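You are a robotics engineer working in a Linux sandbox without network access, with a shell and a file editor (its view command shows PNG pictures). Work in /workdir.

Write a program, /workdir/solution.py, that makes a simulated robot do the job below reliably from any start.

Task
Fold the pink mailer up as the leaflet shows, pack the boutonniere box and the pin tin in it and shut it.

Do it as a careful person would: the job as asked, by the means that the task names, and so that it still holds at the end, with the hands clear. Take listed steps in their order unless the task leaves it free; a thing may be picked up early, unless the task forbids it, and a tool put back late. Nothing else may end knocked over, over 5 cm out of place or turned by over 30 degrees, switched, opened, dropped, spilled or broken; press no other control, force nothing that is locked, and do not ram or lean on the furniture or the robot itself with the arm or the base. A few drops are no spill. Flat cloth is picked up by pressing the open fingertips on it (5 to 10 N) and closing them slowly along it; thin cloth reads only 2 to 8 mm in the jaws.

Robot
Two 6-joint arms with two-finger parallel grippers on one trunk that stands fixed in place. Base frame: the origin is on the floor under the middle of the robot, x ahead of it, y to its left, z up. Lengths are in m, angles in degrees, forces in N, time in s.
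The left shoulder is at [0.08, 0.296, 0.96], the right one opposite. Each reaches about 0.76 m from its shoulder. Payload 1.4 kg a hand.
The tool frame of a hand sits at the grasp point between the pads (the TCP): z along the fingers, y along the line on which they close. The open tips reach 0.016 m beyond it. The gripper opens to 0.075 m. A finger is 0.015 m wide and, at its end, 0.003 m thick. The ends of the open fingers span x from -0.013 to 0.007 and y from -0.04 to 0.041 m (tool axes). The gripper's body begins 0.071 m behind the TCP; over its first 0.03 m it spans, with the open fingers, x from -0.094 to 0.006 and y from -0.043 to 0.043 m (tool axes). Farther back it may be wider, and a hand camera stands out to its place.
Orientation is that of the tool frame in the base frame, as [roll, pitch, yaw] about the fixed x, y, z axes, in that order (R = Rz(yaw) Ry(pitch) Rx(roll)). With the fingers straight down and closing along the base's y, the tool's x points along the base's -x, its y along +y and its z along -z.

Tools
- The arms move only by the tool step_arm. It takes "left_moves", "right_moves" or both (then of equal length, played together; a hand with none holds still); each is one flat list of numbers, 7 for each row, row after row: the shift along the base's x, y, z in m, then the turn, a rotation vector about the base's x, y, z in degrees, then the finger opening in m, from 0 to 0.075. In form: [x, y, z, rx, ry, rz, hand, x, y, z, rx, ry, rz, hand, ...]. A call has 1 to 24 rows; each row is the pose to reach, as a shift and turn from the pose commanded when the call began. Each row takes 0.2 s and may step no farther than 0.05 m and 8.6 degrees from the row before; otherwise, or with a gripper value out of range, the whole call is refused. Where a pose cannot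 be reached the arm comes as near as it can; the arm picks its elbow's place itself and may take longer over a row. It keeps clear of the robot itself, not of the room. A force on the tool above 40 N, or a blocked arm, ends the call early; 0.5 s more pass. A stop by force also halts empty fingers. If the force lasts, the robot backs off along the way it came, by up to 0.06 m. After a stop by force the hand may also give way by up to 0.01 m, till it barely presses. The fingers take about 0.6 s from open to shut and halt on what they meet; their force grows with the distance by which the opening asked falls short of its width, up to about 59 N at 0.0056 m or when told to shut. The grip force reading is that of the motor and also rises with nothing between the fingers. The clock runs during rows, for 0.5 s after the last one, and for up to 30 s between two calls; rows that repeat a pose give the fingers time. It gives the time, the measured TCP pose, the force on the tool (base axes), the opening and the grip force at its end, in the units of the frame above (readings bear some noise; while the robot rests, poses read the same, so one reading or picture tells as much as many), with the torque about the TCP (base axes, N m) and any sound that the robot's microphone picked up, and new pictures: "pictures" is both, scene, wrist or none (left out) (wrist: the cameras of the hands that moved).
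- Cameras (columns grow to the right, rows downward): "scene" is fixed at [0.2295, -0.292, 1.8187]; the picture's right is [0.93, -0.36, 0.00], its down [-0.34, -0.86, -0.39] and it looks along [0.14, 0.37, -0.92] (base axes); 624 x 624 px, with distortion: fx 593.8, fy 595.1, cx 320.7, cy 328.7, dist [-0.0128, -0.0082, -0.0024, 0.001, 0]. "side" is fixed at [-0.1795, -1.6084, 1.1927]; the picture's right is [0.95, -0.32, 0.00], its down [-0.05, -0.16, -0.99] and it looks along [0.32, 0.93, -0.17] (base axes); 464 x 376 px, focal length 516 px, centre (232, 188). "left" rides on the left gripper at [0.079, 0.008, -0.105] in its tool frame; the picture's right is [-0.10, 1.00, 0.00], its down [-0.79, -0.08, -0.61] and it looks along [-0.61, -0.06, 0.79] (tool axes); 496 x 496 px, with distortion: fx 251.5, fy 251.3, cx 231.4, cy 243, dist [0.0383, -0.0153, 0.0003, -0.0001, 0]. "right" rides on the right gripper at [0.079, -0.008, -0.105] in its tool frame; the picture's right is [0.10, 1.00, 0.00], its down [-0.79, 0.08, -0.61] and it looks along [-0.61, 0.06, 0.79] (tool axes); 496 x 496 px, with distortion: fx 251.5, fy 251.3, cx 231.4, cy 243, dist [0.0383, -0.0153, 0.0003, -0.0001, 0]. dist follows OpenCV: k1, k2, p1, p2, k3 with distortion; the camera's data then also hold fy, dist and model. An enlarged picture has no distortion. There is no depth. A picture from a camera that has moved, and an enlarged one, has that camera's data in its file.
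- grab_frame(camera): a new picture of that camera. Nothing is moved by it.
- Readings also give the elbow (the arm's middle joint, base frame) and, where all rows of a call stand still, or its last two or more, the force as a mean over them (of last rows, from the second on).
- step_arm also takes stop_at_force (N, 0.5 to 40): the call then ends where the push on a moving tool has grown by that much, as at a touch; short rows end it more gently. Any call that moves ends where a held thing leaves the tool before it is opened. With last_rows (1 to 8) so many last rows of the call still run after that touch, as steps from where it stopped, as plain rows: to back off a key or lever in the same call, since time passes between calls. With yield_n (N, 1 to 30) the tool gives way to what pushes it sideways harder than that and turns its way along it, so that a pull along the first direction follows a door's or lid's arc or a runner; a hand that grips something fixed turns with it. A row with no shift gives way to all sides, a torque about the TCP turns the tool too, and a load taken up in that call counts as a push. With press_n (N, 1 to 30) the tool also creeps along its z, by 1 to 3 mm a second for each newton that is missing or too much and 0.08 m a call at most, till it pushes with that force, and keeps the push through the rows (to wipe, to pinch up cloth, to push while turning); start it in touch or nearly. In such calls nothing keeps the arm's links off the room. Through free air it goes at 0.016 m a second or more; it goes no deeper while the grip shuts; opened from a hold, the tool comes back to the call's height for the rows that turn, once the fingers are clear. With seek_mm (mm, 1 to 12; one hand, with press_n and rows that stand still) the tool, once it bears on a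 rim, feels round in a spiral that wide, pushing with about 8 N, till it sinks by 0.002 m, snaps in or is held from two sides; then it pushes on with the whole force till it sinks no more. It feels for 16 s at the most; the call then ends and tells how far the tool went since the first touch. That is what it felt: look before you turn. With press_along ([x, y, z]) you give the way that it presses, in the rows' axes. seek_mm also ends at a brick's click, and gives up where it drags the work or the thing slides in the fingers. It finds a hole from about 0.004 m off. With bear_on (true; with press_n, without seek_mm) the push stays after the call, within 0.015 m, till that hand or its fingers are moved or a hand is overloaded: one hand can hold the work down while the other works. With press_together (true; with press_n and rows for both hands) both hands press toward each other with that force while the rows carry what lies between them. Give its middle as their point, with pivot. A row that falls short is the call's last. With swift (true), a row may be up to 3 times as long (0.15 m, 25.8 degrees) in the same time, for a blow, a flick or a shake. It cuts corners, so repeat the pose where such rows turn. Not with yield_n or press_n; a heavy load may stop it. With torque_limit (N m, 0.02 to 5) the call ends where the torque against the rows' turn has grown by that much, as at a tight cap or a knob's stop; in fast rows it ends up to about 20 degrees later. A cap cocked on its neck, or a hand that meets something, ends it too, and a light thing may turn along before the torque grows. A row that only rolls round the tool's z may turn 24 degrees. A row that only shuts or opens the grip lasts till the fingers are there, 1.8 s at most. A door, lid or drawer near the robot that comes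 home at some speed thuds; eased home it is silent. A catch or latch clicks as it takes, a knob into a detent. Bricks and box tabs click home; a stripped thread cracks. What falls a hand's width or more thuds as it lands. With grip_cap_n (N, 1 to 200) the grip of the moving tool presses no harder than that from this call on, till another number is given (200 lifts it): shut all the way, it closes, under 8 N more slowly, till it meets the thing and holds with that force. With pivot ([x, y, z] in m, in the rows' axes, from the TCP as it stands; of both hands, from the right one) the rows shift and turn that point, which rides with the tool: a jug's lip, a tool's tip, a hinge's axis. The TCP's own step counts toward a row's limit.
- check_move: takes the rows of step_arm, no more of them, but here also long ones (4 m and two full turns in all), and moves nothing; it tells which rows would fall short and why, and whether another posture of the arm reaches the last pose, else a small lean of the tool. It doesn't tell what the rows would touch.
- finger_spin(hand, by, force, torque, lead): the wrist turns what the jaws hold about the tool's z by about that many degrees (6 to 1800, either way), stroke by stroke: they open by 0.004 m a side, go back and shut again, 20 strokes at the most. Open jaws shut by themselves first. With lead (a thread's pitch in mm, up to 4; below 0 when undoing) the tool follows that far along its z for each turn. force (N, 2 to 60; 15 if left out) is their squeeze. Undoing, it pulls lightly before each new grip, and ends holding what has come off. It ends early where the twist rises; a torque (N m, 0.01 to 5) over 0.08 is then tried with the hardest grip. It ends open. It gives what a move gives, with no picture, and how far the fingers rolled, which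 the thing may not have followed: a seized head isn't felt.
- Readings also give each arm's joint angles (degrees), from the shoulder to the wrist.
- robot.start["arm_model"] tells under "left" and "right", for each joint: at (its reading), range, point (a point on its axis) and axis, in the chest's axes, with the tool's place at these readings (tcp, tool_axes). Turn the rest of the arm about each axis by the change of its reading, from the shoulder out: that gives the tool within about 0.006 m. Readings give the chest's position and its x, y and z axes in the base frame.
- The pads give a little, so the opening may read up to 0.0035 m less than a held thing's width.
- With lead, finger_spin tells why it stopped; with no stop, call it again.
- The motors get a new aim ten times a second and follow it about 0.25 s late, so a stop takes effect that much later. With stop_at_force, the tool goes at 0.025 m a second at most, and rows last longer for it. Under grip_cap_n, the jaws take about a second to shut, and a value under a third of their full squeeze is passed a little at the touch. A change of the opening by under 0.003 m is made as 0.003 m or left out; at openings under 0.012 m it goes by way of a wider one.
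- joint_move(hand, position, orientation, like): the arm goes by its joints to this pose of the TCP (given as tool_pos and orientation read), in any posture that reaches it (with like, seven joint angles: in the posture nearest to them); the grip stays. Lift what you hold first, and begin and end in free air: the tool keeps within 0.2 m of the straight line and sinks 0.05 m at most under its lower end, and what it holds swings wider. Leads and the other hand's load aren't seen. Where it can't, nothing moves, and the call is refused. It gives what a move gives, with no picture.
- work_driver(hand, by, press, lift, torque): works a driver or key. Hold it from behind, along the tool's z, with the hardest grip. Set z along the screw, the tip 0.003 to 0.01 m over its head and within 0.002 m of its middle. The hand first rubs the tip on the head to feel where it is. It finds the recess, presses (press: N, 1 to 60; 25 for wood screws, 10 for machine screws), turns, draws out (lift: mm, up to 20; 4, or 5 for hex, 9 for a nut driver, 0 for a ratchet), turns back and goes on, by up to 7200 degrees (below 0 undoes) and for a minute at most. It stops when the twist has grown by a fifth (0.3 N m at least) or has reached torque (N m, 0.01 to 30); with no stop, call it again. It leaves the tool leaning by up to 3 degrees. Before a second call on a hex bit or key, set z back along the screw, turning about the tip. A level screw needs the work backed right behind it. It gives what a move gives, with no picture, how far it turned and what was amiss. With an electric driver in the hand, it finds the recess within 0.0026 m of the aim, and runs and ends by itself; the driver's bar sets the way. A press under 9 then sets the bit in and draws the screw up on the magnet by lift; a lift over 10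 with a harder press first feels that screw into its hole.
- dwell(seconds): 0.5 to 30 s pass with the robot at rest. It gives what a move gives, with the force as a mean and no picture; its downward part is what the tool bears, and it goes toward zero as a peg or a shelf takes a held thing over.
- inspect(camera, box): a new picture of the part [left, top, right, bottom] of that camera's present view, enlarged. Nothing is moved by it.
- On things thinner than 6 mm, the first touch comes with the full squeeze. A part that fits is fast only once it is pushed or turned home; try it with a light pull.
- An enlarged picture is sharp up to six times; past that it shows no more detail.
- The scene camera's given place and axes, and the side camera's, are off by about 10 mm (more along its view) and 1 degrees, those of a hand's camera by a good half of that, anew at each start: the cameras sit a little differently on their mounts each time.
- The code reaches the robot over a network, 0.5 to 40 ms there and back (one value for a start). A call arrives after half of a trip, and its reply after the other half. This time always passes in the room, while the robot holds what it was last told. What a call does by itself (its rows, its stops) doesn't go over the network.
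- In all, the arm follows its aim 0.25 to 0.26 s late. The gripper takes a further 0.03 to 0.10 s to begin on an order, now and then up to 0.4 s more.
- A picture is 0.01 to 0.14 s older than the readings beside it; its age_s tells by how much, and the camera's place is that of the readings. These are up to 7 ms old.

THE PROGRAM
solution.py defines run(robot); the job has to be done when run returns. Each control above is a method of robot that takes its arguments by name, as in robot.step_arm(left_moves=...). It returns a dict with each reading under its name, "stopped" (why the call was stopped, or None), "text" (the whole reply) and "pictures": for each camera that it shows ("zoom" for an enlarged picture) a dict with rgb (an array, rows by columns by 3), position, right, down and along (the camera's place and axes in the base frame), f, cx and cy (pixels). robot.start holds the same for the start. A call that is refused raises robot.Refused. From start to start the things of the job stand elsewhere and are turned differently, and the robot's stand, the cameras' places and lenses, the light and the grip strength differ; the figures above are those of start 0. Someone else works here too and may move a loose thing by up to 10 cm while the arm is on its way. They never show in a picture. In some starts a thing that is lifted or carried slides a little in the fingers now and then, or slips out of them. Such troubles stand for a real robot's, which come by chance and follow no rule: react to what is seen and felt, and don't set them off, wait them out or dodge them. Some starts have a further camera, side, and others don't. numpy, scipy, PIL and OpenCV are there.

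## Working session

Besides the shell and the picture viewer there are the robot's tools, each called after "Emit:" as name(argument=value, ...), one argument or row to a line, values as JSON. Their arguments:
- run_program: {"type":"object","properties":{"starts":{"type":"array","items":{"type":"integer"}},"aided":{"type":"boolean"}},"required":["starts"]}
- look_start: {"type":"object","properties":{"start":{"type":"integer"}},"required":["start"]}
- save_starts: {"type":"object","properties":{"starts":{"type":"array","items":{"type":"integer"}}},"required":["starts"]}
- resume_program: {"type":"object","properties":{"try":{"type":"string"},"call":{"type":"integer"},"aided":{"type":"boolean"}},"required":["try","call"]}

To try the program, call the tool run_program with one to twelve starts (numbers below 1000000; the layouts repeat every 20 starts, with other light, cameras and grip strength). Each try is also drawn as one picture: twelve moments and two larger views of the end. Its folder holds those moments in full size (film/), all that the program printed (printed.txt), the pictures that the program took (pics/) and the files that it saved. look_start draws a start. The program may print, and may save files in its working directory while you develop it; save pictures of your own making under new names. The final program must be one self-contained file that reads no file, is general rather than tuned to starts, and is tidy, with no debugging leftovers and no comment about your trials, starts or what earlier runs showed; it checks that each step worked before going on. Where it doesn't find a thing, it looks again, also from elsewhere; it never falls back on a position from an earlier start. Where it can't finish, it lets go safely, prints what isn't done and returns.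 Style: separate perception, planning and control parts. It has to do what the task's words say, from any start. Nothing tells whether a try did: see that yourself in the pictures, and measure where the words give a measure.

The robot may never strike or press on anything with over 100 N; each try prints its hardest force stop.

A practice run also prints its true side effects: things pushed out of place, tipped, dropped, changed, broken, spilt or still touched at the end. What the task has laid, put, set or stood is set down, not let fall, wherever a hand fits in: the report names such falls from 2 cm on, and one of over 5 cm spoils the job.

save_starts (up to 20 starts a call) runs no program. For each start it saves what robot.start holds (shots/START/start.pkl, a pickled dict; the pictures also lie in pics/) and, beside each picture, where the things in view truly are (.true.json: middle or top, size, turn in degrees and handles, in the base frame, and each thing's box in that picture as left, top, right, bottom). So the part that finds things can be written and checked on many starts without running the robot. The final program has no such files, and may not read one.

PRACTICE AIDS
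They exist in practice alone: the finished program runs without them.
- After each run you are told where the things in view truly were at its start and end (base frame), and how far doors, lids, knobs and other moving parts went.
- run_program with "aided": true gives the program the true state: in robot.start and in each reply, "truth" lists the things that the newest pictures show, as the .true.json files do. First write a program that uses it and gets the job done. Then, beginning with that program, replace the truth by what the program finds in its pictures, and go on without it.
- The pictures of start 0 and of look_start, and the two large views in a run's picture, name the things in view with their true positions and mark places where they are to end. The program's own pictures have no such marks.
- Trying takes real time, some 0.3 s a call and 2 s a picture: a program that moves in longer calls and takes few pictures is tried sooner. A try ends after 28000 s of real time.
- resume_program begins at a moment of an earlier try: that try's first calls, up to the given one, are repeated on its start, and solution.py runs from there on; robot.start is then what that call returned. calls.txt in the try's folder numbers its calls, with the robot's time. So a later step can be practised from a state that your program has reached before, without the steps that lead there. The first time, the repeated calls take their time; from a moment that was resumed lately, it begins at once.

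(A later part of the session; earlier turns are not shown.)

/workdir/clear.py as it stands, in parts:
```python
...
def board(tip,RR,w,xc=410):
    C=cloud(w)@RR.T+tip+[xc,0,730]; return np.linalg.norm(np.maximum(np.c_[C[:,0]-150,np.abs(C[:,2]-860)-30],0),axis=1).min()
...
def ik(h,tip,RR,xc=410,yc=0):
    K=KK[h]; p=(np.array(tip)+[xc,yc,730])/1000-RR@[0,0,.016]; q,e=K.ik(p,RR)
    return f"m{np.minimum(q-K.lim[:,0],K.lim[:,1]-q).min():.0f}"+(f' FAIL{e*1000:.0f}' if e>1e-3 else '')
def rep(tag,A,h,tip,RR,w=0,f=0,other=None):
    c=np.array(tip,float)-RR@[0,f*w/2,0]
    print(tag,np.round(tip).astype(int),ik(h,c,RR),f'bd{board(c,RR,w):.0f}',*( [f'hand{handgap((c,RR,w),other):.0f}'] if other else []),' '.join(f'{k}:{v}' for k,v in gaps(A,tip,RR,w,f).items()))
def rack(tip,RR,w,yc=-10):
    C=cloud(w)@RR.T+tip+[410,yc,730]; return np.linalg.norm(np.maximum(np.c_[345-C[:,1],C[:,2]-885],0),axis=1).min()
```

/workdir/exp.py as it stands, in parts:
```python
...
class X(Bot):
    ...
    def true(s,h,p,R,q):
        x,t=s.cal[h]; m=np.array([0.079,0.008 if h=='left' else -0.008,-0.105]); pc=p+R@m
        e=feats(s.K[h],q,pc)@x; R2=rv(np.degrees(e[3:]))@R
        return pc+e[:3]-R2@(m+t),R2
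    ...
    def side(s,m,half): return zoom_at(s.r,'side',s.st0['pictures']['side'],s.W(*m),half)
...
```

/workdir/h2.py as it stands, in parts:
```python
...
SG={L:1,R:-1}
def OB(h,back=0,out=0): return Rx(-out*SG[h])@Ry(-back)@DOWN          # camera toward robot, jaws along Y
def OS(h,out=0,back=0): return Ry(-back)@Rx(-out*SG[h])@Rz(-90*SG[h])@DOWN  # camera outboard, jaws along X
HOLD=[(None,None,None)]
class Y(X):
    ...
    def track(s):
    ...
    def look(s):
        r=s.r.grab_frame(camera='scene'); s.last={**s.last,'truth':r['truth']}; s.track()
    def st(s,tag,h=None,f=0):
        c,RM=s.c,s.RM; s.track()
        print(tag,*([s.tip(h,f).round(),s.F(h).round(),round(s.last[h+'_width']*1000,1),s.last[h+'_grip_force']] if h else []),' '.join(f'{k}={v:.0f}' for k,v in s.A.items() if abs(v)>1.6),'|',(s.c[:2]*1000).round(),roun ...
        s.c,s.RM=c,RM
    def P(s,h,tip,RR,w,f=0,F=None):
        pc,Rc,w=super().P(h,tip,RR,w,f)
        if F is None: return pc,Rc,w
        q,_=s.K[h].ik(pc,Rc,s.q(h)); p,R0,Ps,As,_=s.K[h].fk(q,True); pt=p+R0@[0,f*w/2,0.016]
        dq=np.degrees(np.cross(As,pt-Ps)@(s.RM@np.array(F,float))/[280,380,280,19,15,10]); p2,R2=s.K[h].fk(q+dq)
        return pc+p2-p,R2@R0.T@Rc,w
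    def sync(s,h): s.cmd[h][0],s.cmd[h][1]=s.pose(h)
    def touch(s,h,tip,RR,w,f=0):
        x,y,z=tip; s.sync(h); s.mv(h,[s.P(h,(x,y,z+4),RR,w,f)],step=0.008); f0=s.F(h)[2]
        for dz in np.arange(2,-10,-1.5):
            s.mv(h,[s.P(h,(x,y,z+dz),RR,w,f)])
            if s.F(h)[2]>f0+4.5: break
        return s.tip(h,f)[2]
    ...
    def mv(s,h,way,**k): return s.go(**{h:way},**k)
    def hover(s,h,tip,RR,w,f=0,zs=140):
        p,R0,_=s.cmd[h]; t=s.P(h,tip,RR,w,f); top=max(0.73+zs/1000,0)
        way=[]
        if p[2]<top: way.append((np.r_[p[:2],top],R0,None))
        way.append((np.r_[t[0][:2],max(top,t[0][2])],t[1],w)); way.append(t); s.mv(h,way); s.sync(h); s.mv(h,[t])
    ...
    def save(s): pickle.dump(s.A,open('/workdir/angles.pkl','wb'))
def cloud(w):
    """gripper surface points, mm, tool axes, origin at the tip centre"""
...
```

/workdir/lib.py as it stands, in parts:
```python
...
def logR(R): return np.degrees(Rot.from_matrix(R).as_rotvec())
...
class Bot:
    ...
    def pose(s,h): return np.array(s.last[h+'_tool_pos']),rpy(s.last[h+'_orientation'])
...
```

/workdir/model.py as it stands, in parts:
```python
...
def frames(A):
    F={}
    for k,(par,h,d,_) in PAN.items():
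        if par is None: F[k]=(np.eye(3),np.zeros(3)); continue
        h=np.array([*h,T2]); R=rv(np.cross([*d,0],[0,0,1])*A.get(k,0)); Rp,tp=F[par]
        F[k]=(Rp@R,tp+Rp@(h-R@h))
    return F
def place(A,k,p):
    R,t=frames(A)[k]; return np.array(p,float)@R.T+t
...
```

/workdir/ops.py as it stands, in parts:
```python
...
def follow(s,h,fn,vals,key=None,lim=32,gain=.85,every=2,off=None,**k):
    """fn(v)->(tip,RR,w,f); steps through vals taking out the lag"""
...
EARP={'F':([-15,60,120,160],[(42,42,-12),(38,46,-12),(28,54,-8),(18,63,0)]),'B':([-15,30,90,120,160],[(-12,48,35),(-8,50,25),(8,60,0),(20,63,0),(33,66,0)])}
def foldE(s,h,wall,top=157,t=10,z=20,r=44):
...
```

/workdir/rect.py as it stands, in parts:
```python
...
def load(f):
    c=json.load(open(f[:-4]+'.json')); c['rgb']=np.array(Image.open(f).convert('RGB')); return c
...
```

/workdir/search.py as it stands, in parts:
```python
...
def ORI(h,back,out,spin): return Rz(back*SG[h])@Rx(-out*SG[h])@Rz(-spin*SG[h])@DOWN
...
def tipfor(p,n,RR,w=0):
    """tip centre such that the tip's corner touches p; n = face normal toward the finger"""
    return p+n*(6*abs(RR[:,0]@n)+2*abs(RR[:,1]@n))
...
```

Emit:
resume_program(
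  try="035_start3",
  call=187,
  aided=true,
)

```text
start 3: the program ran to its end; ended at 433 s after 94 calls; force stops 0; side effects: none; picture: runs/037_start3/film.png
truly, at the start (base frame, m): pink mailer middle [0.357, -0.023, 0.731], turned -95.0 degrees; boutonniere box middle [0.467, -0.245, 0.742], turned 132.0 degrees; pink mailer inside top [0.361, -0.023, 0.733], turned -95.0 degrees; pin tin middle [0.489, 0.353, 0.739], turned 49.0 degrees; pink mailer left wall top middle [0.371, 0.134, 0.731], turned to 0.0 degrees (shut 90.0, open 0.0); pink mailer left inner wall middle [0.374, 0.169, 0.731], turned to 0.0 degrees (shut 90.0, open 0.0); pink mailer left outer wall middle [0.368, 0.098, 0.731], turned to -0.0 degrees (shut 90.0, open 0.0); pink mailer left front ear middle [0.279, 0.095, 0.731], turned to -0.0 degrees (shut 90.0, open 0.0); pink mailer left back ear middle [0.454, 0.079, 0.731], turned to 0.0 degrees (shut 90.0, open 0.0); short cream rose middle [0.336, 0.383, 0.808], turned -90.0 degrees; short cream rose middle [0.246, 0.383, 0.808], turned -90.0 degrees; pink mailer front wall middle [0.269, -0.015, 0.731], turned to 0.0 degrees (shut 90.0, open 0.0); pink mailer left lid wing middle [0.542, 0.062, 0.731], turned to 0.0 degrees (shut 90.0, open 0.0); pink mailer back wall middle [0.446, -0.031, 0.731], turned to -0.0 degrees (shut 90.0, open 0.0); short red rose middle [0.336, 0.459, 0.808], turned -90.0 degrees; pink mailer lid middle [0.533, -0.038, 0.731], turned to -0.0 degrees (shut 90.0, open 0.0)
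truly, at the end (base frame, m): pink mailer middle [0.392, -0.01, 0.731], turned -95.0 degrees; boutonniere box middle [0.538, -0.221, 0.742], turned 134.0 degrees; pink mailer inside top [0.396, -0.01, 0.733], turned -95.0 degrees; pin tin middle [0.489, 0.353, 0.739], turned 49.0 degrees; short cream rose middle [0.336, 0.383, 0.808], turned -90.0 degrees; short cream rose middle [0.246, 0.383, 0.808], turned -90.0 degrees; pink mailer right lid wing middle [0.473, -0.119, 0.847], turned to 0.0 degrees (shut 90.0, open 0.0); pink mailer right inner wall middle [0.374, -0.2, 0.739], turned to 11.7 degrees (shut 90.0, open 0.0); short red rose middle [0.336, 0.459, 0.808], turned -90.0 degrees; pink mailer left lid wing middle [0.482, 0.081, 0.85], turned to 25.5 degrees (shut 90.0, open 0.0); pink mailer left inner wall middle [0.41, 0.182, 0.732], turned to -0.0 degrees (shut 90.0, open 0.0); pink mailer right wall top middle [0.377, -0.166, 0.732], turned to 0.8 degrees (shut 90.0, open 0.0); pink mailer right front ear middle [0.311, -0.11, 0.761], turned to -22.8 degrees (shut 90.0, open 0.0); pink mailer right back ear middle [0.453, -0.125, 0.759], turned to -16.0 degrees (shut 90.0, open 0.0); pink mailer left wall top middle [0.407, 0.147, 0.732], turned to -0.0 degrees (shut 90.0, open 0.0); pink mailer right outer wall middle [0.38, -0.13, 0.732], turned to 0.1 degrees (shut 90.0, open 0.0)
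truly, parts that move: pink mailer left wall top turns from 90 (shut) to 0 (open) degrees: 0 at the start, 0 to 0 on the way, -0 at the end; pink mailer left inner wall turns from 90 (shut) to 0 (open) degrees: 0 at the start, 0 to 0 on the way, -0 at the end; pink mailer left outer wall turns from 90 (shut) to 0 (open) degrees: -0 at the start, -0 to 0.2 on the way, 0 at the end; pink mailer left front ear turns from 90 (shut) to 0 (open) degrees: -0 at the start, -43.1 to 154.5 on the way, 92.2 at the end; pink mailer left back ear turns from 90 (shut) to 0 (open) degrees: 0 at the start, -16.2 to 157.8 on the way, 94.3 at the end; pink mailer front wall turns from 90 (shut) to 0 (open) degrees: 0 at the start, 0 to 150.6 on the way, 80.2 at the end; pink mailer left lid wing turns from 90 (shut) to 0 (open) degrees: 0 at the start, 0 to 25.7 on the way, 25.5 at the end; pink mailer back wall turns from 90 (shut) to 0 (open) degrees: -0 at the start, -0 to 89 on the way, 73.5 at the end
hold [ 19. -43.   1.] [-1. -1. 27.] 0.0 41.6 lBE=-16 F=20 lW=26 B=81 rI=12 rBE=-16 | [390. -10.] -4.5
37: F=32 lFE=0 e [ 3 -2  2] off [ 7 -4  4]
65: F=60 lFE=0 e [2 0 1] off [19 -9 12]
103: F=102 lFE=0 e [-1  1 -1] off [17 -9 10]
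141: F=140 lFE=-9 e [ 1  0 -1] off [16 -7  6]
150: F=148 lFE=-28 e [ 2  0 -2] off [18 -7  5]
held [-15.  51.  30.] [-6.  3.  7.] 22.5 1.5 lFE=-43 lBE=-16 F=151 lW=26 B=81 rI=12 rBE=-16 rFE=-43 | [392.  -9.] -5.3
rest lFE=-23 lBE=-16 F=82 lW=26 B=81 rI=12 rBE=-16 rFE=-23 | [392.  -9.] -5.4
end lFE=-23 lBE=-16 F=82 lW=26 B=81 rI=12 rBE=-16 rFE=-23 | [392. -10.] -5.4
hold [ -4. -50.   3.] [-0. -1. 23.] 0.0 41.6 lFE=-23 lBE=-16 F=82 lW=26 B=81 rI=12 rBE=-16 rFE=-23 | [392. -10.] -5.4
1: lFE=3 F=82 e [1 1 0] off [ 2  3 -2]
44: lFE=43 F=86 e [ 1 -1  0] off [ 3  1 -1]
86: lFE=88 F=88 e [-1  1  0] off [1 1 1]
129: lFE=126 F=83 e [0 0 0] off [-2 -1 -1]
157: lFE=154 F=80 e [ 0  0 -1] off [-2  0 -1]
held [-36.  47.  27.] [1. 0. 1.] 0.0 41.9 lFE=154 lBE=-16 F=80 lW=26 B=81 rI=12 rBE=-16 rFE=-23 | [392. -10.] -5.4
rest lFE=92 lBE=-16 F=80 lW=26 B=81 rI=12 rBE=-16 rFE=-23 | [392. -10.] -5.4
IK left [100. 162.  52.] 0.048 [  6.  92.   2.  88.  42. -52.]
NOTE left hand out of reach, approached as far as the arm can: row 12 (row 12: joint 4 at its end (1 is at the shoulder); short by 0.007 m and 3.0 degrees)
7: lBE=8 B=81 e [0 1 2] off [ 9 -1  0]
48: lBE=50 B=81 e [0 0 2] off [ 8 -2  2]
89: lBE=88 B=81 e [ 1  0 -1] off [11 -3 -1]
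130: lBE=130 B=77 e [ 0  0 -2] off [11  0 -3]
157: lBE=158 B=74 e [0 1 0] off [12  0 -2]
held [38. 46. 25.] [-2.  1.  2.] 0.0 41.8 lFE=92 lBE=158 F=80 lW=26 B=74 rI=12 rBE=-16 rFE=-23 | [392. -10.] -5.5
rest lFE=92 lBE=94 F=80 lW=26 B=74 rI=12 rBE=-16 rFE=-23 | [392. -10.] -5.5
end lFE=92 lBE=94 F=80 lW=26 B=74 rI=12 rBE=-16 rFE=-23 | [392. -10.] -5.4
```

```bash
cd /workdir
cat > t.py <<'E'
from search import *
A=dict(F=88,B=88,lW=26,lFE=92,lBE=92,rFE=92,rBE=92,lI=14)
H=(np.array([-5,-50,3.]),OB(R,30,10),0); rep('H',A,R,*H[:2])
for g in ((0,55,0),(-5,55,0),(-8,45,15),(-10,50,25),(-15,55,40),(-20,50,60)):
  for B in (70,92):
    A2={**A,'B':B}; RR=ORI(L,*g); t=tipfor(place(A2,'B',[56.4+50,70,0]),-frames(A2)['B'][0][:,2],RR); t[0]-=15; t2=t+[15,0,0]; print(ik(L,t,RR),end=' '); rep(f'B{B} {g}',A2,L,t2,RR,other=H)
# roll
def ROLL(O,T,I,out,back,w,x,r):
    A2={**A,'lO':O,'lT':T,'lI':I}; RR=Ry(-back)@Rx(-out)@DOWN; n=-frames(A2)['lI'][0][:,2]; p=place(A2,'lI',[x,160.3+r,0])
    f=-1; t=p+n*(6*abs(RR[:,0]@n)+max(0,2*RR[:,1]@n)); rep(f'{O},{T},{I} o{out} b{back} w{w} rk{rack(t,RR,w,-60):.0f}',A2,L,t,RR,w,f,H)
for a in ((40,8,20,50,15,0,-10,46),(60,15,25,50,15,10,-10,46),(80,22,28,48,20,50,-10,46),(89,30,32,45,20,75,-10,46),(89,45,45,38,25,75,-10,46),(89,60,60,25,28,64,-10,46),(89,75,75,12,30,40,-10,46),(89,90,90,0,30,12,-10,46)): ROLL(*a)
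E
python3 t.py; python3 - <<'E'
import json
for s in range(20):
    T=json.load(open(f'/workdir/shots/{s}/pics/000_scene.true.json'))['things']
    R=[t for t in T if 'rose' in t['name'] or 'rack' in t['name']]
    print(s,[tuple(round(x*100) for x in t['centre'][:2]) for t in R],end='; ')
E
```

```text
H [ -5 -50   3] m55 bd89 base:-1@d2 F:5@d85 L:5@d58 rFE:-3@d70 rBE:10@d39 rW:5@d58 tab:-0
m34 B70 (0, 55, 0) [81 70 46] m34 bd236 hand125 B:-3@d20 L:4@d16 lBE:-3@d22 lW:-6@d88
m34 B92 (0, 55, 0) [62 70 52] m34 bd217 hand116 B:0@d1 L:4@d15 lBE:2@d13 lW:4@d20
m33 B70 (-5, 55, 0) [81 70 46] m33 bd244 hand126 B:-3@d20 L:5@d15 lBE:-2@d22 lW:-3@d85
m33 B92 (-5, 55, 0) [62 70 52] m33 bd225 hand116 B:0@d1 L:4@d14 lBE:3@d13 lW:5@d18
m41 B70 (-8, 45, 15) [81 70 46] m37 bd247 hand125 B:-3@d21 L:2@d17 lBE:-2@d20 lW:-12@d92
m43 B92 (-8, 45, 15) [62 70 52] m41 bd229 hand117 B:0@d1 L:3@d15 lBE:4@d18 lW:4@d19
m38 B70 (-10, 50, 25) [80 70 46] m35 bd257 hand124 B:-2@d20 L:3@d16 lBE:-2@d21 lW:-11@d92
m38 B92 (-10, 50, 25) [62 70 52] m38 bd239 hand114 B:1@d3 L:6@d14 lBE:3@d17 lW:6@d21
m29 B70 (-15, 55, 40) [79 70 46] m24 bd283 hand117 B:-2@d18 L:1@d80 K:4@d79 lBE:-1@d19 lW:-8@d88
m33 B92 (-15, 55, 40) [62 70 52] m30 bd265 hand107 B:1@d1 L:7@d13 lBE:3@d14 lW:9@d15
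m24 B70 (-20, 50, 60) [77 70 47] m19 bd318 hand101 B:-3@d21 L:-10@d91 K:-6@d89 lBE:-1@d21 lW:-12@d92
m29 B92 (-20, 50, 60) [60 70 52] m25 bd301 hand93 B:0@d1 L:5@d14 lBE:3@d12 lW:6@d16
40,8,20 o50 b15 w0 rk79 [-10 164  90] m38 bd120 hand182 lI:0@d-0
60,15,25 o50 b15 w10 rk124 [-10 117 110] m40 bd124 hand139 lI:0@d-0
80,22,28 o48 b20 w50 rk165 [-10  71 109] m45 bd118 hand94 lO:7@d-7 lT:5@d-4 lI:0@d-0 lW:6@d36
89,30,32 o45 b20 w75 rk190 [-10  47  98] m50 bd119 hand69 L:1@d56 K:3@d57 lO:10@d-7 lI:0@d-0 lW:-1@d57
89,45,45 o38 b25 w75 rk214 [-10  39  76] m49 bd109 hand60 L:3@d57 K:7@d58 lO:7@d-4 lI:1@d0 lW:-12@d92
89,60,60 o25 b28 w64 rk252 [-10  41  51] m48 bd95 hand68 L:5@d57 lO:9@d-4 lI:1@d-1 lW:-10@d90
89,75,75 o12 b30 w40 rk283 [-10  56  31] m49 bd85 hand68 L:7@d57 lFE:11@d-1 lBE:12@d-4 lO:5@d-2 lT:12@d29 lI:0@d0 lW:-9@d62
89,90,90 o0 b30 w12 rk284 [-10  80  21] m55 bd83 hand66 L:7@d57 lFE:2@d23 lBE:4@d17 lO:1@d32 lT:2@d31 lI:0@d1 lW:-0@d58
0 [(30, 48), (39, 48)]; 1 [(30, 48), (39, 48)]; 2 [(29, 56), (29, 48), (20, 56), (20, 48), (24, 52)]; 3 [(34, 38), (25, 38), (34, 46)]; 4 [(25, 48), (25, 56), (34, 48), (34, 56), (29, 52)]; 5 [(29, 48), (20, 48), (29, 56), (24, 52)]; 6 [(30, 48), (30, 56), (39, 48), (39, 56), (34, 52)]; 7 [(25, 61), (25, 53), (34, 61), (34, 53), (29, 57)]; 8 [(29, 46), (29, 38), (20, 46), (20, 38), (24, 42)]; 9 [(34, 48), (25, 48), (34, 56)]; 10 [(34, 46), (25, 46), (34, 38), (25, 38), (29, 42)]; 11 [(25, 43), (25, 51), (34, 43), (34, 51), (29, 47)]; 12 [(35, 56), (35, 48), (44, 56), (44, 48), (39, 52)]; 13 [(30, 46), (30, 38), (39, 46), (39, 38), (34, 42)]; 14 [(35, 53), (44, 53), (35, 61), (39, 57)]; 15 []; 16 [(34, 46), (25, 46), (34, 38), (25, 38), (29, 42)]; 17 [(29, 51), (29, 43), (20, 51), (20, 43), (24, 47)]; 18 []; 19 [(30, 48), (39, 48)]; 
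```

```bash
cd /workdir; cat >> ops.py <<'E'
def touchup(s,h,wall,to=94):
    sx=-1 if wall=='F' else 1; a0=s.A[wall]; RR=OS(h,28,28) if wall=='F' else ORI(h,-8,50,0)
    def fn(a):
        A={wall:a}; n=-frames(A)[wall][0][:,2]; return place(A,wall,[sx*(56.4+52),SG[h]*66,0])+n*(6*abs(RR[:,0]@n)+2*abs(RR[:,1]@n)),RR,0,0
    p=fn(a0)[0]+[sx*12,0,0]; q=p-RR[:,2]*(30 if wall=='F' else 100); s.hover(h,q,RR,0,zs=130); s.mv(h,[s.P(h,p,RR,0)],step=.012)
    follow(s,h,fn,[a0,(a0+88)/2,88,to],['F','B'],every=4); s.last=s.r.dwell(seconds=3)
    s.mv(h,[s.P(h,fn(80)[0],RR,0),s.P(h,p,RR,0)],step=.004); s.mv(h,[s.P(h,q,RR,0)],step=.02); s.sync(h); s.look(); s.st('up'+wall)
ROLL=np.array([(0,0,0,55,0,0),(15,2,2,55,0,0),(40,8,8,50,10,0),(60,15,13,50,15,10),(80,22,16,48,20,50),(89,30,20,45,25,75),(90,45,40,38,30,75),(90,60,58,25,30,64),(90,75,75,12,30,40),(90,84,84,4,30,22),(90,90,90,0,30,13)],float)
def roll(s,h,x=-12,r=49):
    n=h[0]; i0=s.A[n+'I']; f=-SG[h]
    def fn(u):
        O,T,I,out,back,w=[np.interp(u,range(len(ROLL)),c) for c in ROLL.T]; I+=i0*np.interp(u,[5,8],[1,0]); A={n+'O':O,n+'T':T,n+'I':I}
        RR=OB(h,back,out); nn=-frames(A)[n+'I'][0][:,2]; g=np.radians(max(0,100-out-O-T-I)); e=62-r
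        p=place(A,n+'I',[x,SG[h]*(222.2-e*np.cos(g)),-e*np.sin(g)])
        return p+nn*(6*abs(RR[:,0]@nn)+2*abs(RR[:,1]@nn)),RR,w/1000,f
    p,RR=fn(0)[:2]; print(p); p[2]=max(p[2],6.5); q=p+[0,SG[h]*18,0]; s.hover(h,q+[0,0,20],RR,0,zs=130); s.mv(h,[s.P(h,q,RR,0)],step=.006); s.mv(h,[s.P(h,p,RR,0)],step=.005); s.st('under',h)
    K=[n+'O',n+'T',n+'I','F','B']
    off=follow(s,h,fn,np.arange(.5,5.1,.5),K); s.side((0,SG[h]*70,50),70)
    off=follow(s,h,fn,np.arange(5.5,10.1,.5),K,off=off,every=1); s.side((0,SG[h]*70,50),70)
    p,RR,w,f=fn(10); c=np.array([x,SG[h]*84.8,p[2]])
    for cap in (10,20,35):
        s.mv(h,[s.P(h,c,RR,0.004)]+HOLD*4,grip_cap_n=cap,pictures='wrist'); s.st(f'pinch{cap}',h)
    s.mv(h,[(None,None,.03)]+HOLD,grip_cap_n=200); s.mv(h,[s.P(h,c-RR[:,2]*90,RR,.03)],step=.015); s.sync(h); s.look(); s.st('rolled')
E
cat > t.py <<'E'
from search import *
A=dict(F=85,B=88,lW=26,lFE=92,lBE=92,rFE=92,rBE=92,lI=14)
for p,b,o in (((-10,42,3),30,5),((-10,42,3),28,8),((-12,40,3),28,8),((-8,40,3),32,8)):
    rep('H',A,L,np.array(p,float),OB(L,b,o),other=(np.array([-12,-41,51.]),OB(R,30,25),0))
E
python3 t.py
cat > solution.py <<'E'
import sys,os; sys.path.insert(0,'/workdir')
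from ops import *
def run(robot):
    b=Y(robot); b.look()
    RR=OB(L,29,7); b.hover(L,np.array([-10,42,3])-RR[:,2]*90,RR,0,zs=130); b.mv(L,[b.P(L,np.array([-10,42,3])-RR[:,2]*15,RR,0)],step=.012)
    z=b.touch(L,(-10,42,6),RR,0); b.mv(L,[b.P(L,(-10,42,z-.5),RR,0,0,(0,0,-22*k)) for k in (.4,.7,1)],pictures='wrist'); b.st('hold',L); b.track(); b.held=(L,(-10,42),RR,0)
    foldE(b,R,'F'); foldE(b,R,'B')
    touchup(b,R,'B'); touchup(b,R,'F'); b.save(); print('CALLMARK',b.last['t'])
    roll(b,R)
E
```

```text
H [-10  42   3] m59 bd85 hand47 base:-1@d2 F:5@d83 L:7@d58 lFE:2@d78 lW:9@d58 tab:-0
H [-10  42   3] m58 bd87 hand52 base:-1@d2 F:7@d84 L:5@d58 lFE:1@d79 lW:5@d58 tab:-0
H [-12  40   3] m58 bd85 hand50 base:-1@d3 F:5@d83 L:6@d58 lFE:1@d79 lW:7@d57 tab:-0
H [-8 40  3] m55 bd85 hand50 base:-1@d2 F:2@d86 L:7@d58 lFE:-2@d82 lW:8@d58 tab:-0
```

```bash
cd /workdir; tail -2 runs/037_start3/calls.txt
```

```text
280 432.8 s step_arm
281 432.8 s grab_frame
```

Emit:
resume_program(
  try="037_start3",
  call=281,
  aided=true,
)

```text
start 3: the program ran to its end; ended at 531 s after 70 calls; force stops 1, the hardest at 40 N; side effects: mailer is still touched; mailer front is still touched; picture: runs/038_start3/film.png
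truly, at the start (base frame, m): pink mailer middle [0.357, -0.023, 0.731], turned -95.0 degrees; boutonniere box middle [0.467, -0.245, 0.742], turned 132.0 degrees; pink mailer inside top [0.361, -0.023, 0.733], turned -95.0 degrees; pin tin middle [0.489, 0.353, 0.739], turned 49.0 degrees; pink mailer left wall top middle [0.371, 0.134, 0.731], turned to 0.0 degrees (shut 90.0, open 0.0); pink mailer left inner wall middle [0.374, 0.169, 0.731], turned to 0.0 degrees (shut 90.0, open 0.0); pink mailer left outer wall middle [0.368, 0.098, 0.731], turned to -0.0 degrees (shut 90.0, open 0.0); pink mailer left front ear middle [0.279, 0.095, 0.731], turned to -0.0 degrees (shut 90.0, open 0.0); pink mailer left back ear middle [0.454, 0.079, 0.731], turned to 0.0 degrees (shut 90.0, open 0.0); short cream rose middle [0.336, 0.383, 0.808], turned -90.0 degrees; short cream rose middle [0.246, 0.383, 0.808], turned -90.0 degrees; pink mailer front wall middle [0.269, -0.015, 0.731], turned to 0.0 degrees (shut 90.0, open 0.0); pink mailer left lid wing middle [0.542, 0.062, 0.731], turned to 0.0 degrees (shut 90.0, open 0.0); pink mailer back wall middle [0.446, -0.031, 0.731], turned to -0.0 degrees (shut 90.0, open 0.0); short red rose middle [0.336, 0.459, 0.808], turned -90.0 degrees; pink mailer lid middle [0.533, -0.038, 0.731], turned to -0.0 degrees (shut 90.0, open 0.0)
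truly, at the end (base frame, m): pink mailer middle [0.398, 0.02, 0.731], turned -98.0 degrees; boutonniere box middle [0.538, -0.221, 0.742], turned 134.0 degrees; pink mailer inside top [0.402, 0.02, 0.733], turned -98.0 degrees; pin tin middle [0.489, 0.353, 0.739], turned 49.0 degrees; pink mailer right front ear middle [0.325, -0.081, 0.763], turned to -11.2 degrees (shut 90.0, open 0.0); pink mailer front wall middle [0.344, 0.027, 0.764], turned to 92.4 degrees (shut 90.0, open 0.0); pink mailer left front ear middle [0.38, 0.107, 0.762], turned to 91.9 degrees (shut 90.0, open 0.0); pink mailer back wall middle [0.457, 0.012, 0.764], turned to 84.9 degrees (shut 90.0, open 0.0); pink mailer left back ear middle [0.443, 0.098, 0.765], turned to 93.8 degrees (shut 90.0, open 0.0); pink mailer right outer wall middle [0.383, -0.1, 0.732], turned to 0.1 degrees (shut 90.0, open 0.0); pink mailer left outer wall middle [0.414, 0.14, 0.732], turned to 0.2 degrees (shut 90.0, open 0.0); pink mailer right back ear middle [0.422, -0.067, 0.765], turned to 93.6 degrees (shut 90.0, open 0.0); pink mailer right wall top middle [0.378, -0.135, 0.732], turned to 0.4 degrees (shut 90.0, open 0.0); pink mailer right lid wing middle [0.439, -0.083, 0.852], turned to 33.7 degrees (shut 90.0, open 0.0); pink mailer lid middle [0.465, 0.011, 0.851], turned to 0.3 degrees (shut 90.0, open 0.0); pink mailer right inner wall middle [0.373, -0.17, 0.738], turned to 11.7 degrees (shut 90.0, open 0.0)
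truly, parts that move: pink mailer left wall top turns from 90 (shut) to 0 (open) degrees: 0 at the start, -0.1 to 0 on the way, -0.1 at the end; pink mailer left inner wall turns from 90 (shut) to 0 (open) degrees: 0 at the start, 0 to 0 on the way, -0 at the end; pink mailer left outer wall turns from 90 (shut) to 0 (open) degrees: -0 at the start, -0 to 0.4 on the way, 0.2 at the end; pink mailer left front ear turns from 90 (shut) to 0 (open) degrees: -0 at the start, -43.1 to 154.5 on the way, 91.9 at the end; pink mailer left back ear turns from 90 (shut) to 0 (open) degrees: 0 at the start, -16.2 to 157.8 on the way, 93.8 at the end; pink mailer front wall turns from 90 (shut) to 0 (open) degrees: 0 at the start, 0 to 150.6 on the way, 92.4 at the end; pink mailer left lid wing turns from 90 (shut) to 0 (open) degrees: 0 at the start, 0 to 25.7 on the way, 25.4 at the end; pink mailer back wall turns from 90 (shut) to 0 (open) degrees: -0 at the start, -0 to 92.4 on the way, 84.9 at the end
degrees)
44: rFE=-23 F=80 e [ 80  20 -19] off [30  7 -8]
NOTE right hand out of reach, approached as far as the arm can: row 1 (row 1: the arm would meet the robot's body; short by 0.008 m and 0.0 degrees)
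NOTE right hand out of reach, approached as far as the arm can: row 1 (row 1: the arm would meet the robot's body; short by 0.008 m and 1.0 degrees)
NOTE right hand out of reach, approached as far as the arm can: row 1 (row 1: the arm would meet the robot's body; short by 0.007 m and 1.0 degrees)
86: rFE=-23 F=80 e [ 95  45 -18] off [29 13 -6]
NOTE right hand out of reach, approached as far as the arm can: row 1 (row 1: the arm would meet the robot's body; short by 0.008 m and 1.0 degrees)
NOTE right hand out of reach, approached as far as the arm can: row 1 (row 1: the arm would meet the robot's body; short by 0.008 m and 1.0 degrees)
NOTE right hand out of reach, approached as far as the arm can: row 1 (row 1: the arm would meet the robot's body; short by 0.008 m and 1.0 degrees)
129: rFE=-23 F=80 e [ 89  76 -15] off [25 20 -4]
NOTE right hand out of reach, approached as far as the arm can: row 1 (row 1: the arm would meet the robot's body; short by 0.007 m and 2.0 degrees)
NOTE right hand out of reach, approached as far as the arm can: row 1 (row 1: the arm would meet the robot's body; short by 0.009 m and 2.0 degrees)
157: rFE=-23 F=80 e [ 73  92 -16] off [21 24 -4]
held [-109. -139.   42.] [0. 0. 2.] 0.0 41.6 lFE=92 lBE=94 F=80 lW=26 B=74 rI=12 rBE=-16 rFE=-23 | [392. -10.] -5.4
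NOTE right hand out of reach, approached as far as the arm can: row 1 (row 1: the arm would meet the robot's body; short by 0.011 m and 3.0 degrees)
rest lFE=92 lBE=94 F=80 lW=26 B=74 rI=12 rBE=-16 rFE=-23 | [392. -10.] -5.4
8: rBE=6 B=78 e [-1  1  2] off [-2  4  5]
48: rBE=50 B=84 e [1 0 0] off [-4  4  7]
89: rBE=91 B=84 e [-1 -2 -3] off [-3  3  4]
130: rBE=128 B=79 e [2 1 0] off [1 3 3]
157: rBE=157 B=75 e [ 0 -1  0] off [1 2 2]
held [ 38. -46.  25.] [-0. -1.  1.] 0.0 42.2 lFE=92 lBE=94 F=80 lW=26 B=75 rI=12 rBE=157 rFE=-23 | [393. -10.] -5.4
rest lFE=92 lBE=94 F=80 lW=26 B=75 rI=12 rBE=94 rFE=-23 | [393. -10.] -5.5
NOTE stopped in row 3 (right hand): the force on the tool passed its limit at 40 N (the readings are from after the stop); the commanded pose is now the measured one
94: F=80 B=92 e [ 1  1 12] off [-8  2  6] mv[-1.  4.] -1
upB lFE=92 lBE=94 F=80 lW=25 B=90 rI=12 rBE=94 rFE=-23 | [391.  -7.] -6.4
94: F=92 B=85 e [-6 -5 -7] off [-21 -10 -22] mv[ 7. 27.] -1
MOVED
```

```bash
cd /workdir; head -12 runs/038_start3/printed.txt | cut -c1-200; grep -n . runs/038_start3/calls.txt | sed -n '322,345p' | tr '\n' ';'; cat > t.py <<'E'
from search import *
from ops import EARP
A=dict(F=80,B=75,lW=26,lFE=92,lBE=92,rFE=-23,rBE=92,lI=14)
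RR=ORI(R,42,42,-12)
print(board(np.array([-109-13,-139,42.]),RR,0,392), board(np.array([-82-14+12,139,20])-ORI(L,42,42,-12)[:,2]*50,ORI(L,42,42,-12),0,392))
RR=ORI(R,-8,50,0); p=np.array([76+12,-66,50.]); q=p-RR[:,2]*100
for z in (130-114,0): rep(z,A,R,q+[0,0,z],RR)
for d in (80,60,40,20,0): rep(d,A,R,p-RR[:,2]*d,RR)
E
python3 t.py
```

```text
hold [-15.  44.   3.] [-2.  2. 22.] 0.0 42.1 lFE=92 lBE=94 F=80 lW=26 B=74 rI=12 rBE=-16 rFE=-23 | [392. -10.] -5.3
IK right [-120. -147.   54.] 0.017 [ 15.   9. 175. -44.  72.  79.]
NOTE right hand out of reach, approached as far as the arm can: row 11 (row 11: joint 3 at its end (1 is at the shoulder); short by 0.011 m and 0.0 degrees)
NOTE right hand out of reach, approached as far as the arm can: row 1 (row 1: joint 3 at its end (1 is at the shoulder); short by 0.009 m and 0.0 degrees)
NOTE right hand out of reach, approached as far as the arm can: row 3 (row 3: the arm would meet the robot's body; short by 0.005 m and 0.0 degrees)
NOTE right hand out of reach, approached as far as the arm can: row 1 (row 1: the arm would meet the robot's body; short by 0.008 m and 0.0 degrees)
NOTE right hand out of reach, approached as far as the arm can: row 1 (row 1: the arm would meet the robot's body; short by 0.008 m and 0.0 degrees)
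NOTE right hand out of reach, approached as far as the arm can: row 1 (row 1: the arm would meet the robot's body; short by 0.007 m and 0.0 degrees)
1: rFE=-23 F=80 e [ 44  10 -21] off [ 26   9 -16]
NOTE right hand out of reach, approached as far as the arm can: row 1 (row 1: the arm would meet the robot's body; short by 0.007 m and 0.0 degrees)
NOTE right hand out of reach, approached as far as the arm can: row 1 (row 1: the arm would meet the robot's body; short by 0.007 m and 0.0 degrees)
NOTE right hand out of reach, approached as far as the arm can: row 1 (row 1: the arm would meet the robot's body; short by 0.008 m and 0.0 degrees)
322:322 482.1 s step_arm;323:323 483.0 s step_arm;324:324 483.9 s step_arm;325:325 484.9 s step_arm;326:326 485.8 s step_arm;327:327 486.7 s step_arm;328:328 487.7 s step_arm;329:329 488.6 s step_arm;330:330 499.1 s dwell;331:331 499.8 s step_arm;332:332 503.4 s step_arm;333:333 503.4 s grab_frame;334:334 505.0 s step_arm;335:335 505.7 s step_arm;336:336 508.0 s step_arm;337:337 508.9 s step_arm;338:338 510.2 s step_arm;339:339 512.3 s step_arm;340:340 513.6 s step_arm;341:341 517.2 s dwell;342:342 519.9 s step_arm;343:343 521.6 s step_arm;344:344 521.6 s grab_frame;345:345 525.6 s step_arm;0.0 0.0
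16 [  99 -142  130] m6 bd271 rW:8@d-6
0 [  99 -142  114] m9 bd269 rW:9@d-6
80 [  97 -127  101] m15 bd265 rW:4@d11
60 [  94 -112   89] m21 bd262 rW:2@d37
40 [ 92 -96  76] m26 bd259 rW:-2@d64
20 [ 90 -81  63] m30 bd257 B:9@d-1 L:9@d-2 rBE:12@d-1 rW:-6@d88
0 [ 88 -66  50] m35 bd255 B:9@d14 L:8@d20 rBE:12@d19 rW:-6@d97
```

View /workdir/runs/038_start3/film.png

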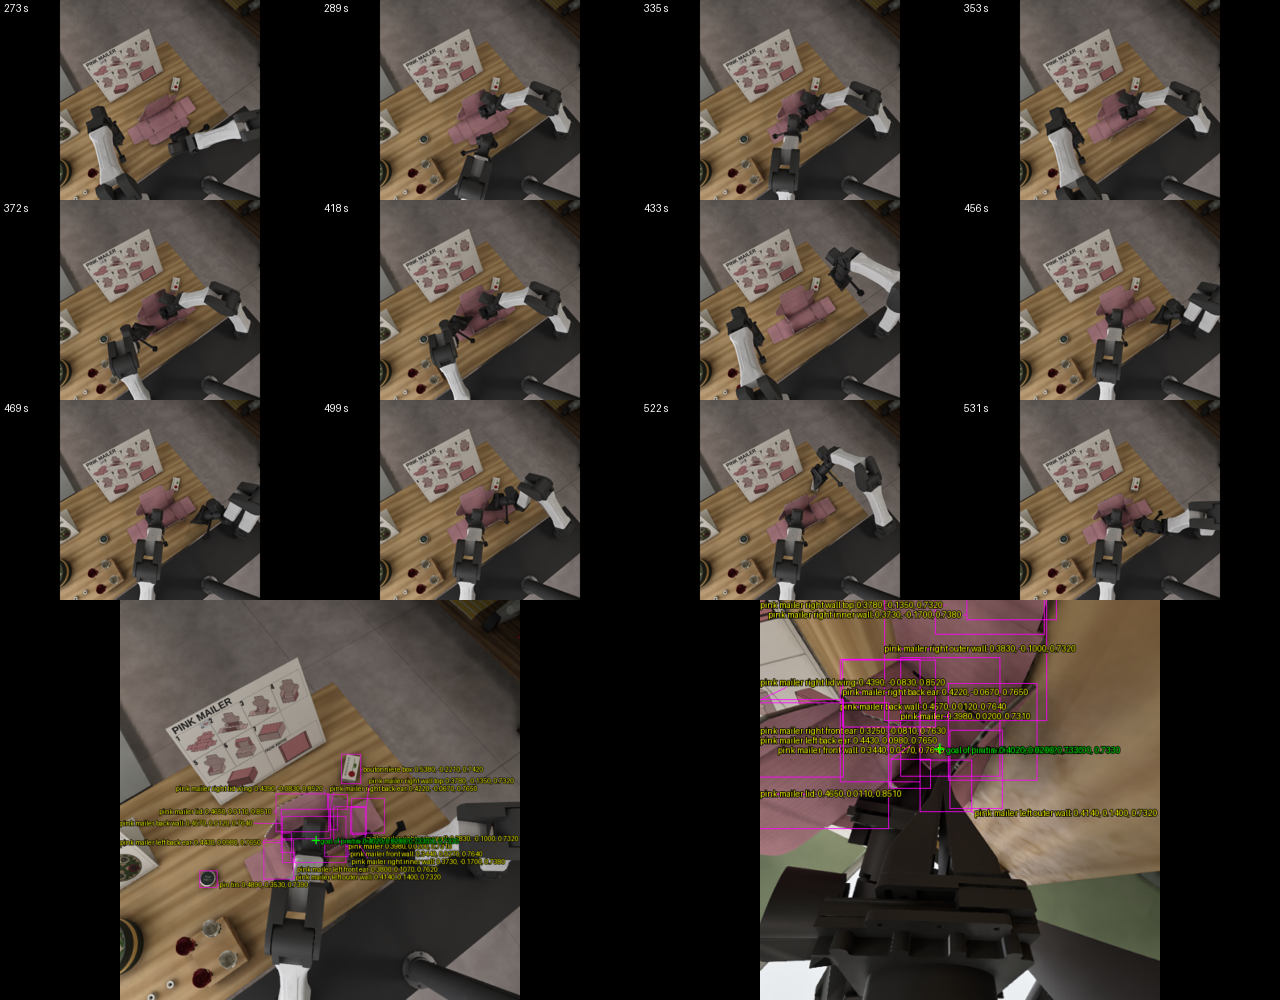

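```bash
cd /workdir
cat > solution.py <<'E'
import sys,os; sys.path.insert(0,'/workdir')
from ops import *
def run(robot):
    b=Bot(robot); out=[]; p0,R0=b.pose(R)
    Os=[OB(R),OB(R,30,7),OS(R,0,0),OS(R,28,28),OS(R,0,30),ORI(R,42,42,-12),ORI(R,20,50,30),ORI(R,0,50,0),OB(R,45,0)]
    for i,RR in enumerate(Os):
        for y,z in ((-.05,.75),(-.13,.75),(-.05,.82)):
            rows=[]; xs=np.arange(.42,.12,-.0135)
            for p in [(.42,y,.9)]+[(x,y,z) for x in xs]: rows+=[*(np.array(p)-RR@[0,0,.016]-p0),*logR(RR@R0.T),0.]
            r=robot.check_move(right_moves=[float(v) for v in rows]); out.append((RR,y,z,xs,r['text']))
            if i==1 and y==-.13: print({k:str(v)[:500] for k,v in r.items() if k!='pictures'})
    pickle.dump(out,open('probe.pkl','wb'))
E
```

```text
(no output)
```

Emit:
run_program(
  starts=[3],
  aided=true,
)

```text
start 3: the program ran to its end; ended at 0 s after 27 calls; force stops 0; side effects: none; picture: runs/039_start3/film.png
truly, at the start (base frame, m): pink mailer middle [0.357, -0.023, 0.731], turned -95.0 degrees; boutonniere box middle [0.467, -0.245, 0.742], turned 132.0 degrees; pink mailer inside top [0.361, -0.023, 0.733], turned -95.0 degrees; pin tin middle [0.489, 0.353, 0.739], turned 49.0 degrees; pink mailer left wall top middle [0.371, 0.134, 0.731], turned to 0.0 degrees (shut 90.0, open 0.0); pink mailer left inner wall middle [0.374, 0.169, 0.731], turned to 0.0 degrees (shut 90.0, open 0.0); pink mailer left outer wall middle [0.368, 0.098, 0.731], turned to -0.0 degrees (shut 90.0, open 0.0); pink mailer left front ear middle [0.279, 0.095, 0.731], turned to -0.0 degrees (shut 90.0, open 0.0); pink mailer left back ear middle [0.454, 0.079, 0.731], turned to 0.0 degrees (shut 90.0,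 open 0.0); short cream rose middle [0.336, 0.383, 0.808], turned -90.0 degrees; short cream rose middle [0.246, 0.383, 0.808], turned -90.0 degrees; pink mailer front wall middle [0.269, -0.015, 0.731], turned to 0.0 degrees (shut 90.0, open 0.0); pink mailer left lid wing middle [0.542, 0.062, 0.731], turned to 0.0 degrees (shut 90.0, open 0.0); pink mailer back wall middle [0.446, -0.031, 0.731], turned to -0.0 degrees (shut 90.0, open 0.0); short red rose middle [0.336, 0.459, 0.808], turned -90.0 degrees; pink mailer lid middle [0.533, -0.038, 0.731], turned to -0.0 degrees (shut 90.0, open 0.0)
truly, at the end (base frame, m): pink mailer middle [0.357, -0.023, 0.731], turned -95.0 degrees; boutonniere box middle [0.467, -0.245, 0.742], turned 132.0 degrees; pink mailer inside top [0.361, -0.023, 0.733], turned -95.0 degrees; pin tin middle [0.489, 0.353, 0.739], turned 49.0 degrees; pink mailer left wall top middle [0.371, 0.134, 0.731], turned to 0.0 degrees (shut 90.0, open 0.0); pink mailer left inner wall middle [0.374, 0.169, 0.731], turned to 0.0 degrees (shut 90.0, open 0.0); pink mailer left outer wall middle [0.368, 0.098, 0.731], turned to -0.0 degrees (shut 90.0, open 0.0); pink mailer left front ear middle [0.279, 0.095, 0.731], turned to -0.0 degrees (shut 90.0, open 0.0); pink mailer left back ear middle [0.454, 0.079, 0.731], turned to 0.0 degrees (shut 90.0, open 0.0); short cream rose middle [0.336, 0.383, 0.808], turned -90.0 degrees; short cream rose middle [0.246, 0.383, 0.808], turned -90.0 degrees; pink mailer front wall middle [0.269, -0.015, 0.731], turned to 0.0 degrees (shut 90.0, open 0.0); pink mailer left lid wing middle [0.542, 0.062, 0.731], turned to 0.0 degrees (shut 90.0, open 0.0); pink mailer back wall middle [0.446, -0.031, 0.731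], turned to -0.0 degrees (shut 90.0, open 0.0); short red rose middle [0.336, 0.459, 0.808], turned -90.0 degrees; pink mailer lid middle [0.533, -0.038, 0.731], turned to -0.0 degrees (shut 90.0, open 0.0)
truly, parts that move: pink mailer left wall top turns from 90 (shut) to 0 (open) degrees: 0 at the start, 0 to 0 on the way, 0 at the end; pink mailer left inner wall turns from 90 (shut) to 0 (open) degrees: 0 at the start, 0 to 0 on the way, 0 at the end; pink mailer left outer wall turns from 90 (shut) to 0 (open) degrees: -0 at the start, -0 to -0 on the way, -0 at the end; pink mailer left front ear turns from 90 (shut) to 0 (open) degrees: -0 at the start, -0 to -0 on the way, -0 at the end; pink mailer left back ear turns from 90 (shut) to 0 (open) degrees: 0 at the start, 0 to 0 on the way, 0 at the end; pink mailer front wall turns from 90 (shut) to 0 (open) degrees: 0 at the start, 0 to 0 on the way, 0 at the end; pink mailer left lid wing turns from 90 (shut) to 0 (open) degrees: 0 at the start, 0 to 0 on the way, 0 at the end; pink mailer back wall turns from 90 (shut) to 0 (open) degrees: -0 at the start, -0 to -0 on the way, -0 at the end
{'stopped': 'None', 'text': "right hand would fall short: row 10, 11, 12, 13, 14, 15, 16, 17, 18, 19, 20, 21, 22, 23, 24 (row 10: the arm would meet the robot's body; short by 0.009 m and 0.0 degrees; no clear posture reaches the last pose from here)", 'right hand would fall short': "row 10, 11, 12, 13, 14, 15, 16, 17, 18, 19, 20, 21, 22, 23, 24 (row 10: the arm would meet the robot's body; short by 0.009 m and 0.0 degrees; no clear posture reaches the last pose from here)", 'truth': "[{'name': 'pink mailer', 'centre': [0.357, -0.023, 0.731], 'size': [0.176, 0.113, 0.003], 'yaw': -95.0, 'tilt': 0, 'foot_top_z': [0.73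, 0.733]}, {'name': 'boutonniere box', 'centre': [0.467, -0.245, 0.742], 'size': [0.09, 0.046, 0.024], 'yaw': 132.0, 'tilt': 0, 'foot_top_z': [0.73, 0.754]}, {'name': 'pink mailer inside', 'top': [0.361, -0.023, 0.733], 'size': [0.132, 0.086], 'yaw': -95.0}, {'name': 'pin tin', 'centre': [0.489, 0.353, 0.739], 'size': [0.048, 0.048, 0.018], 'yaw': 49.0, 'tilt': 0,"}
```

```bash
cd /workdir; cat > t.py <<'E'
from clear import *
out=pickle.load(open('runs/039_start3/probe.pkl','rb'))
for n,(RR,y,z,xs,t) in enumerate(out):
    m=re.search(r'\(row (\d+): (.*?); short by ([\d.]+)',t)
    if not m: print(n//3,'ok'); continue
    i=int(m[1])-2; x=xs[max(i,0)]+float(m[3]); tip=np.array([x,y,z])*1000-[410,0,730]; C=cloud(0)@RR.T+tip+[410,0,730]
    d=np.linalg.norm(np.maximum(np.c_[C[:,0]-150,np.abs(C[:,2]-860)-30],0),axis=1); j=d.argmin()
    print(n//3,y,z,f'x{x:.3f}',m[2][:28][-12:],f'bd{d[j]:.0f}',C[j].round(),cloud(0)[j].round(),ik(R,tip,RR))
E
python3 t.py
```

```text
0 -0.05 0.75 x0.170 et the robot bd0 [105. -70. 868.] [  65.  -20. -118.] m46
0 -0.13 0.75 x0.169 et the robot bd0 [ 104. -150.  868.] [  65.  -20. -118.] m30
0 -0.05 0.82 x0.169 et the robot bd13 [163. -50. 832.] [  6.   0. -12.] m45
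1 -0.05 0.75 x0.323 et the robot bd6 [156. -40. 831.] [ 105.   20. -152.] m42
1 -0.13 0.75 x0.321 et the robot bd4 [ 154. -120.  831.] [ 105.   20. -152.] m27
1 -0.05 0.82 x0.196 et the robot bd0 [149. -83. 887.] [  6. -25. -85.] m34
2 -0.05 0.75 x0.226 et the robot bd35 [185. -13. 830.] [-37.  41. -80.] m57
2 -0.13 0.75 x0.226 et the robot bd35 [185. -93. 830.] [-37.  41. -80.] m40
2 -0.05 0.82 x0.213 et the robot bd24 [172. -13. 900.] [-37.  41. -80.] m43
3 -0.05 0.75 x0.274 et the robot bd14 [159. -92. 901.] [ -51.   31. -185.] m21
3 -0.13 0.75 x0.274 et the robot bd14 [ 159. -172.  901.] [ -51.   31. -185.] m6
3 -0.05 0.82 x0.253 et the robot bd18 [166. -67. 898.] [ -37.   41. -105.] m23
4 -0.05 0.75 x0.261 et the robot bd0 [149.   1. 882.] [ -51.   31. -170.] m47
4 -0.13 0.75 x0.261 et the robot bd0 [149. -79. 882.] [ -51.   31. -170.] m27
4 -0.05 0.82 x0.257 et the robot bd19 [169. -56. 890.] [   6.   41. -105.] m50
5 -0.05 0.75 x0.302 et the robot bd6 [156. -53. 864.] [ 105.  -20. -152.] m17
5 -0.13 0.75 x0.302 et the robot bd6 [ 156. -133.  864.] [ 105.  -20. -152.] m11
5 -0.05 0.82 x0.246 et the robot bd14 [140. -67. 904.] [  65.  -20. -118.] m8
6 -0.05 0.75 x0.294 et the robot bd9 [ 152. -146.  821.] [ 105.   20. -152.] m24
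6 -0.13 0.75 x0.296 et the robot bd10 [ 154. -226.  821.] [ 105.   20. -152.] m21
6 -0.05 0.82 x0.284 et the robot bd0 [ 148. -160.  877.] [ 105.    0. -152.] m23
7 -0.05 0.75 x0.267 et the robot bd12 [ 162. -179.  832.] [ 105.  -20. -152.] m33
7 -0.13 0.75 x0.266 et the robot bd11 [ 161. -259.  832.] [ 105.  -20. -152.] m32
7 -0.05 0.82 x0.169 et the robot bd0 [ 104. -153.  881.] [  65.  -20. -118.] m11
8 -0.05 0.75 x0.332 et the robot bd34 [179. -70. 812.] [  65.  -20. -152.] m39
8 -0.13 0.75 x0.331 et the robot bd34 [ 178. -150.  812.] [  65.  -20. -152.] m22
8 -0.05 0.82 x0.334 et the robot bd3 [153. -70. 853.] [ 105.  -20. -152.] m42
```

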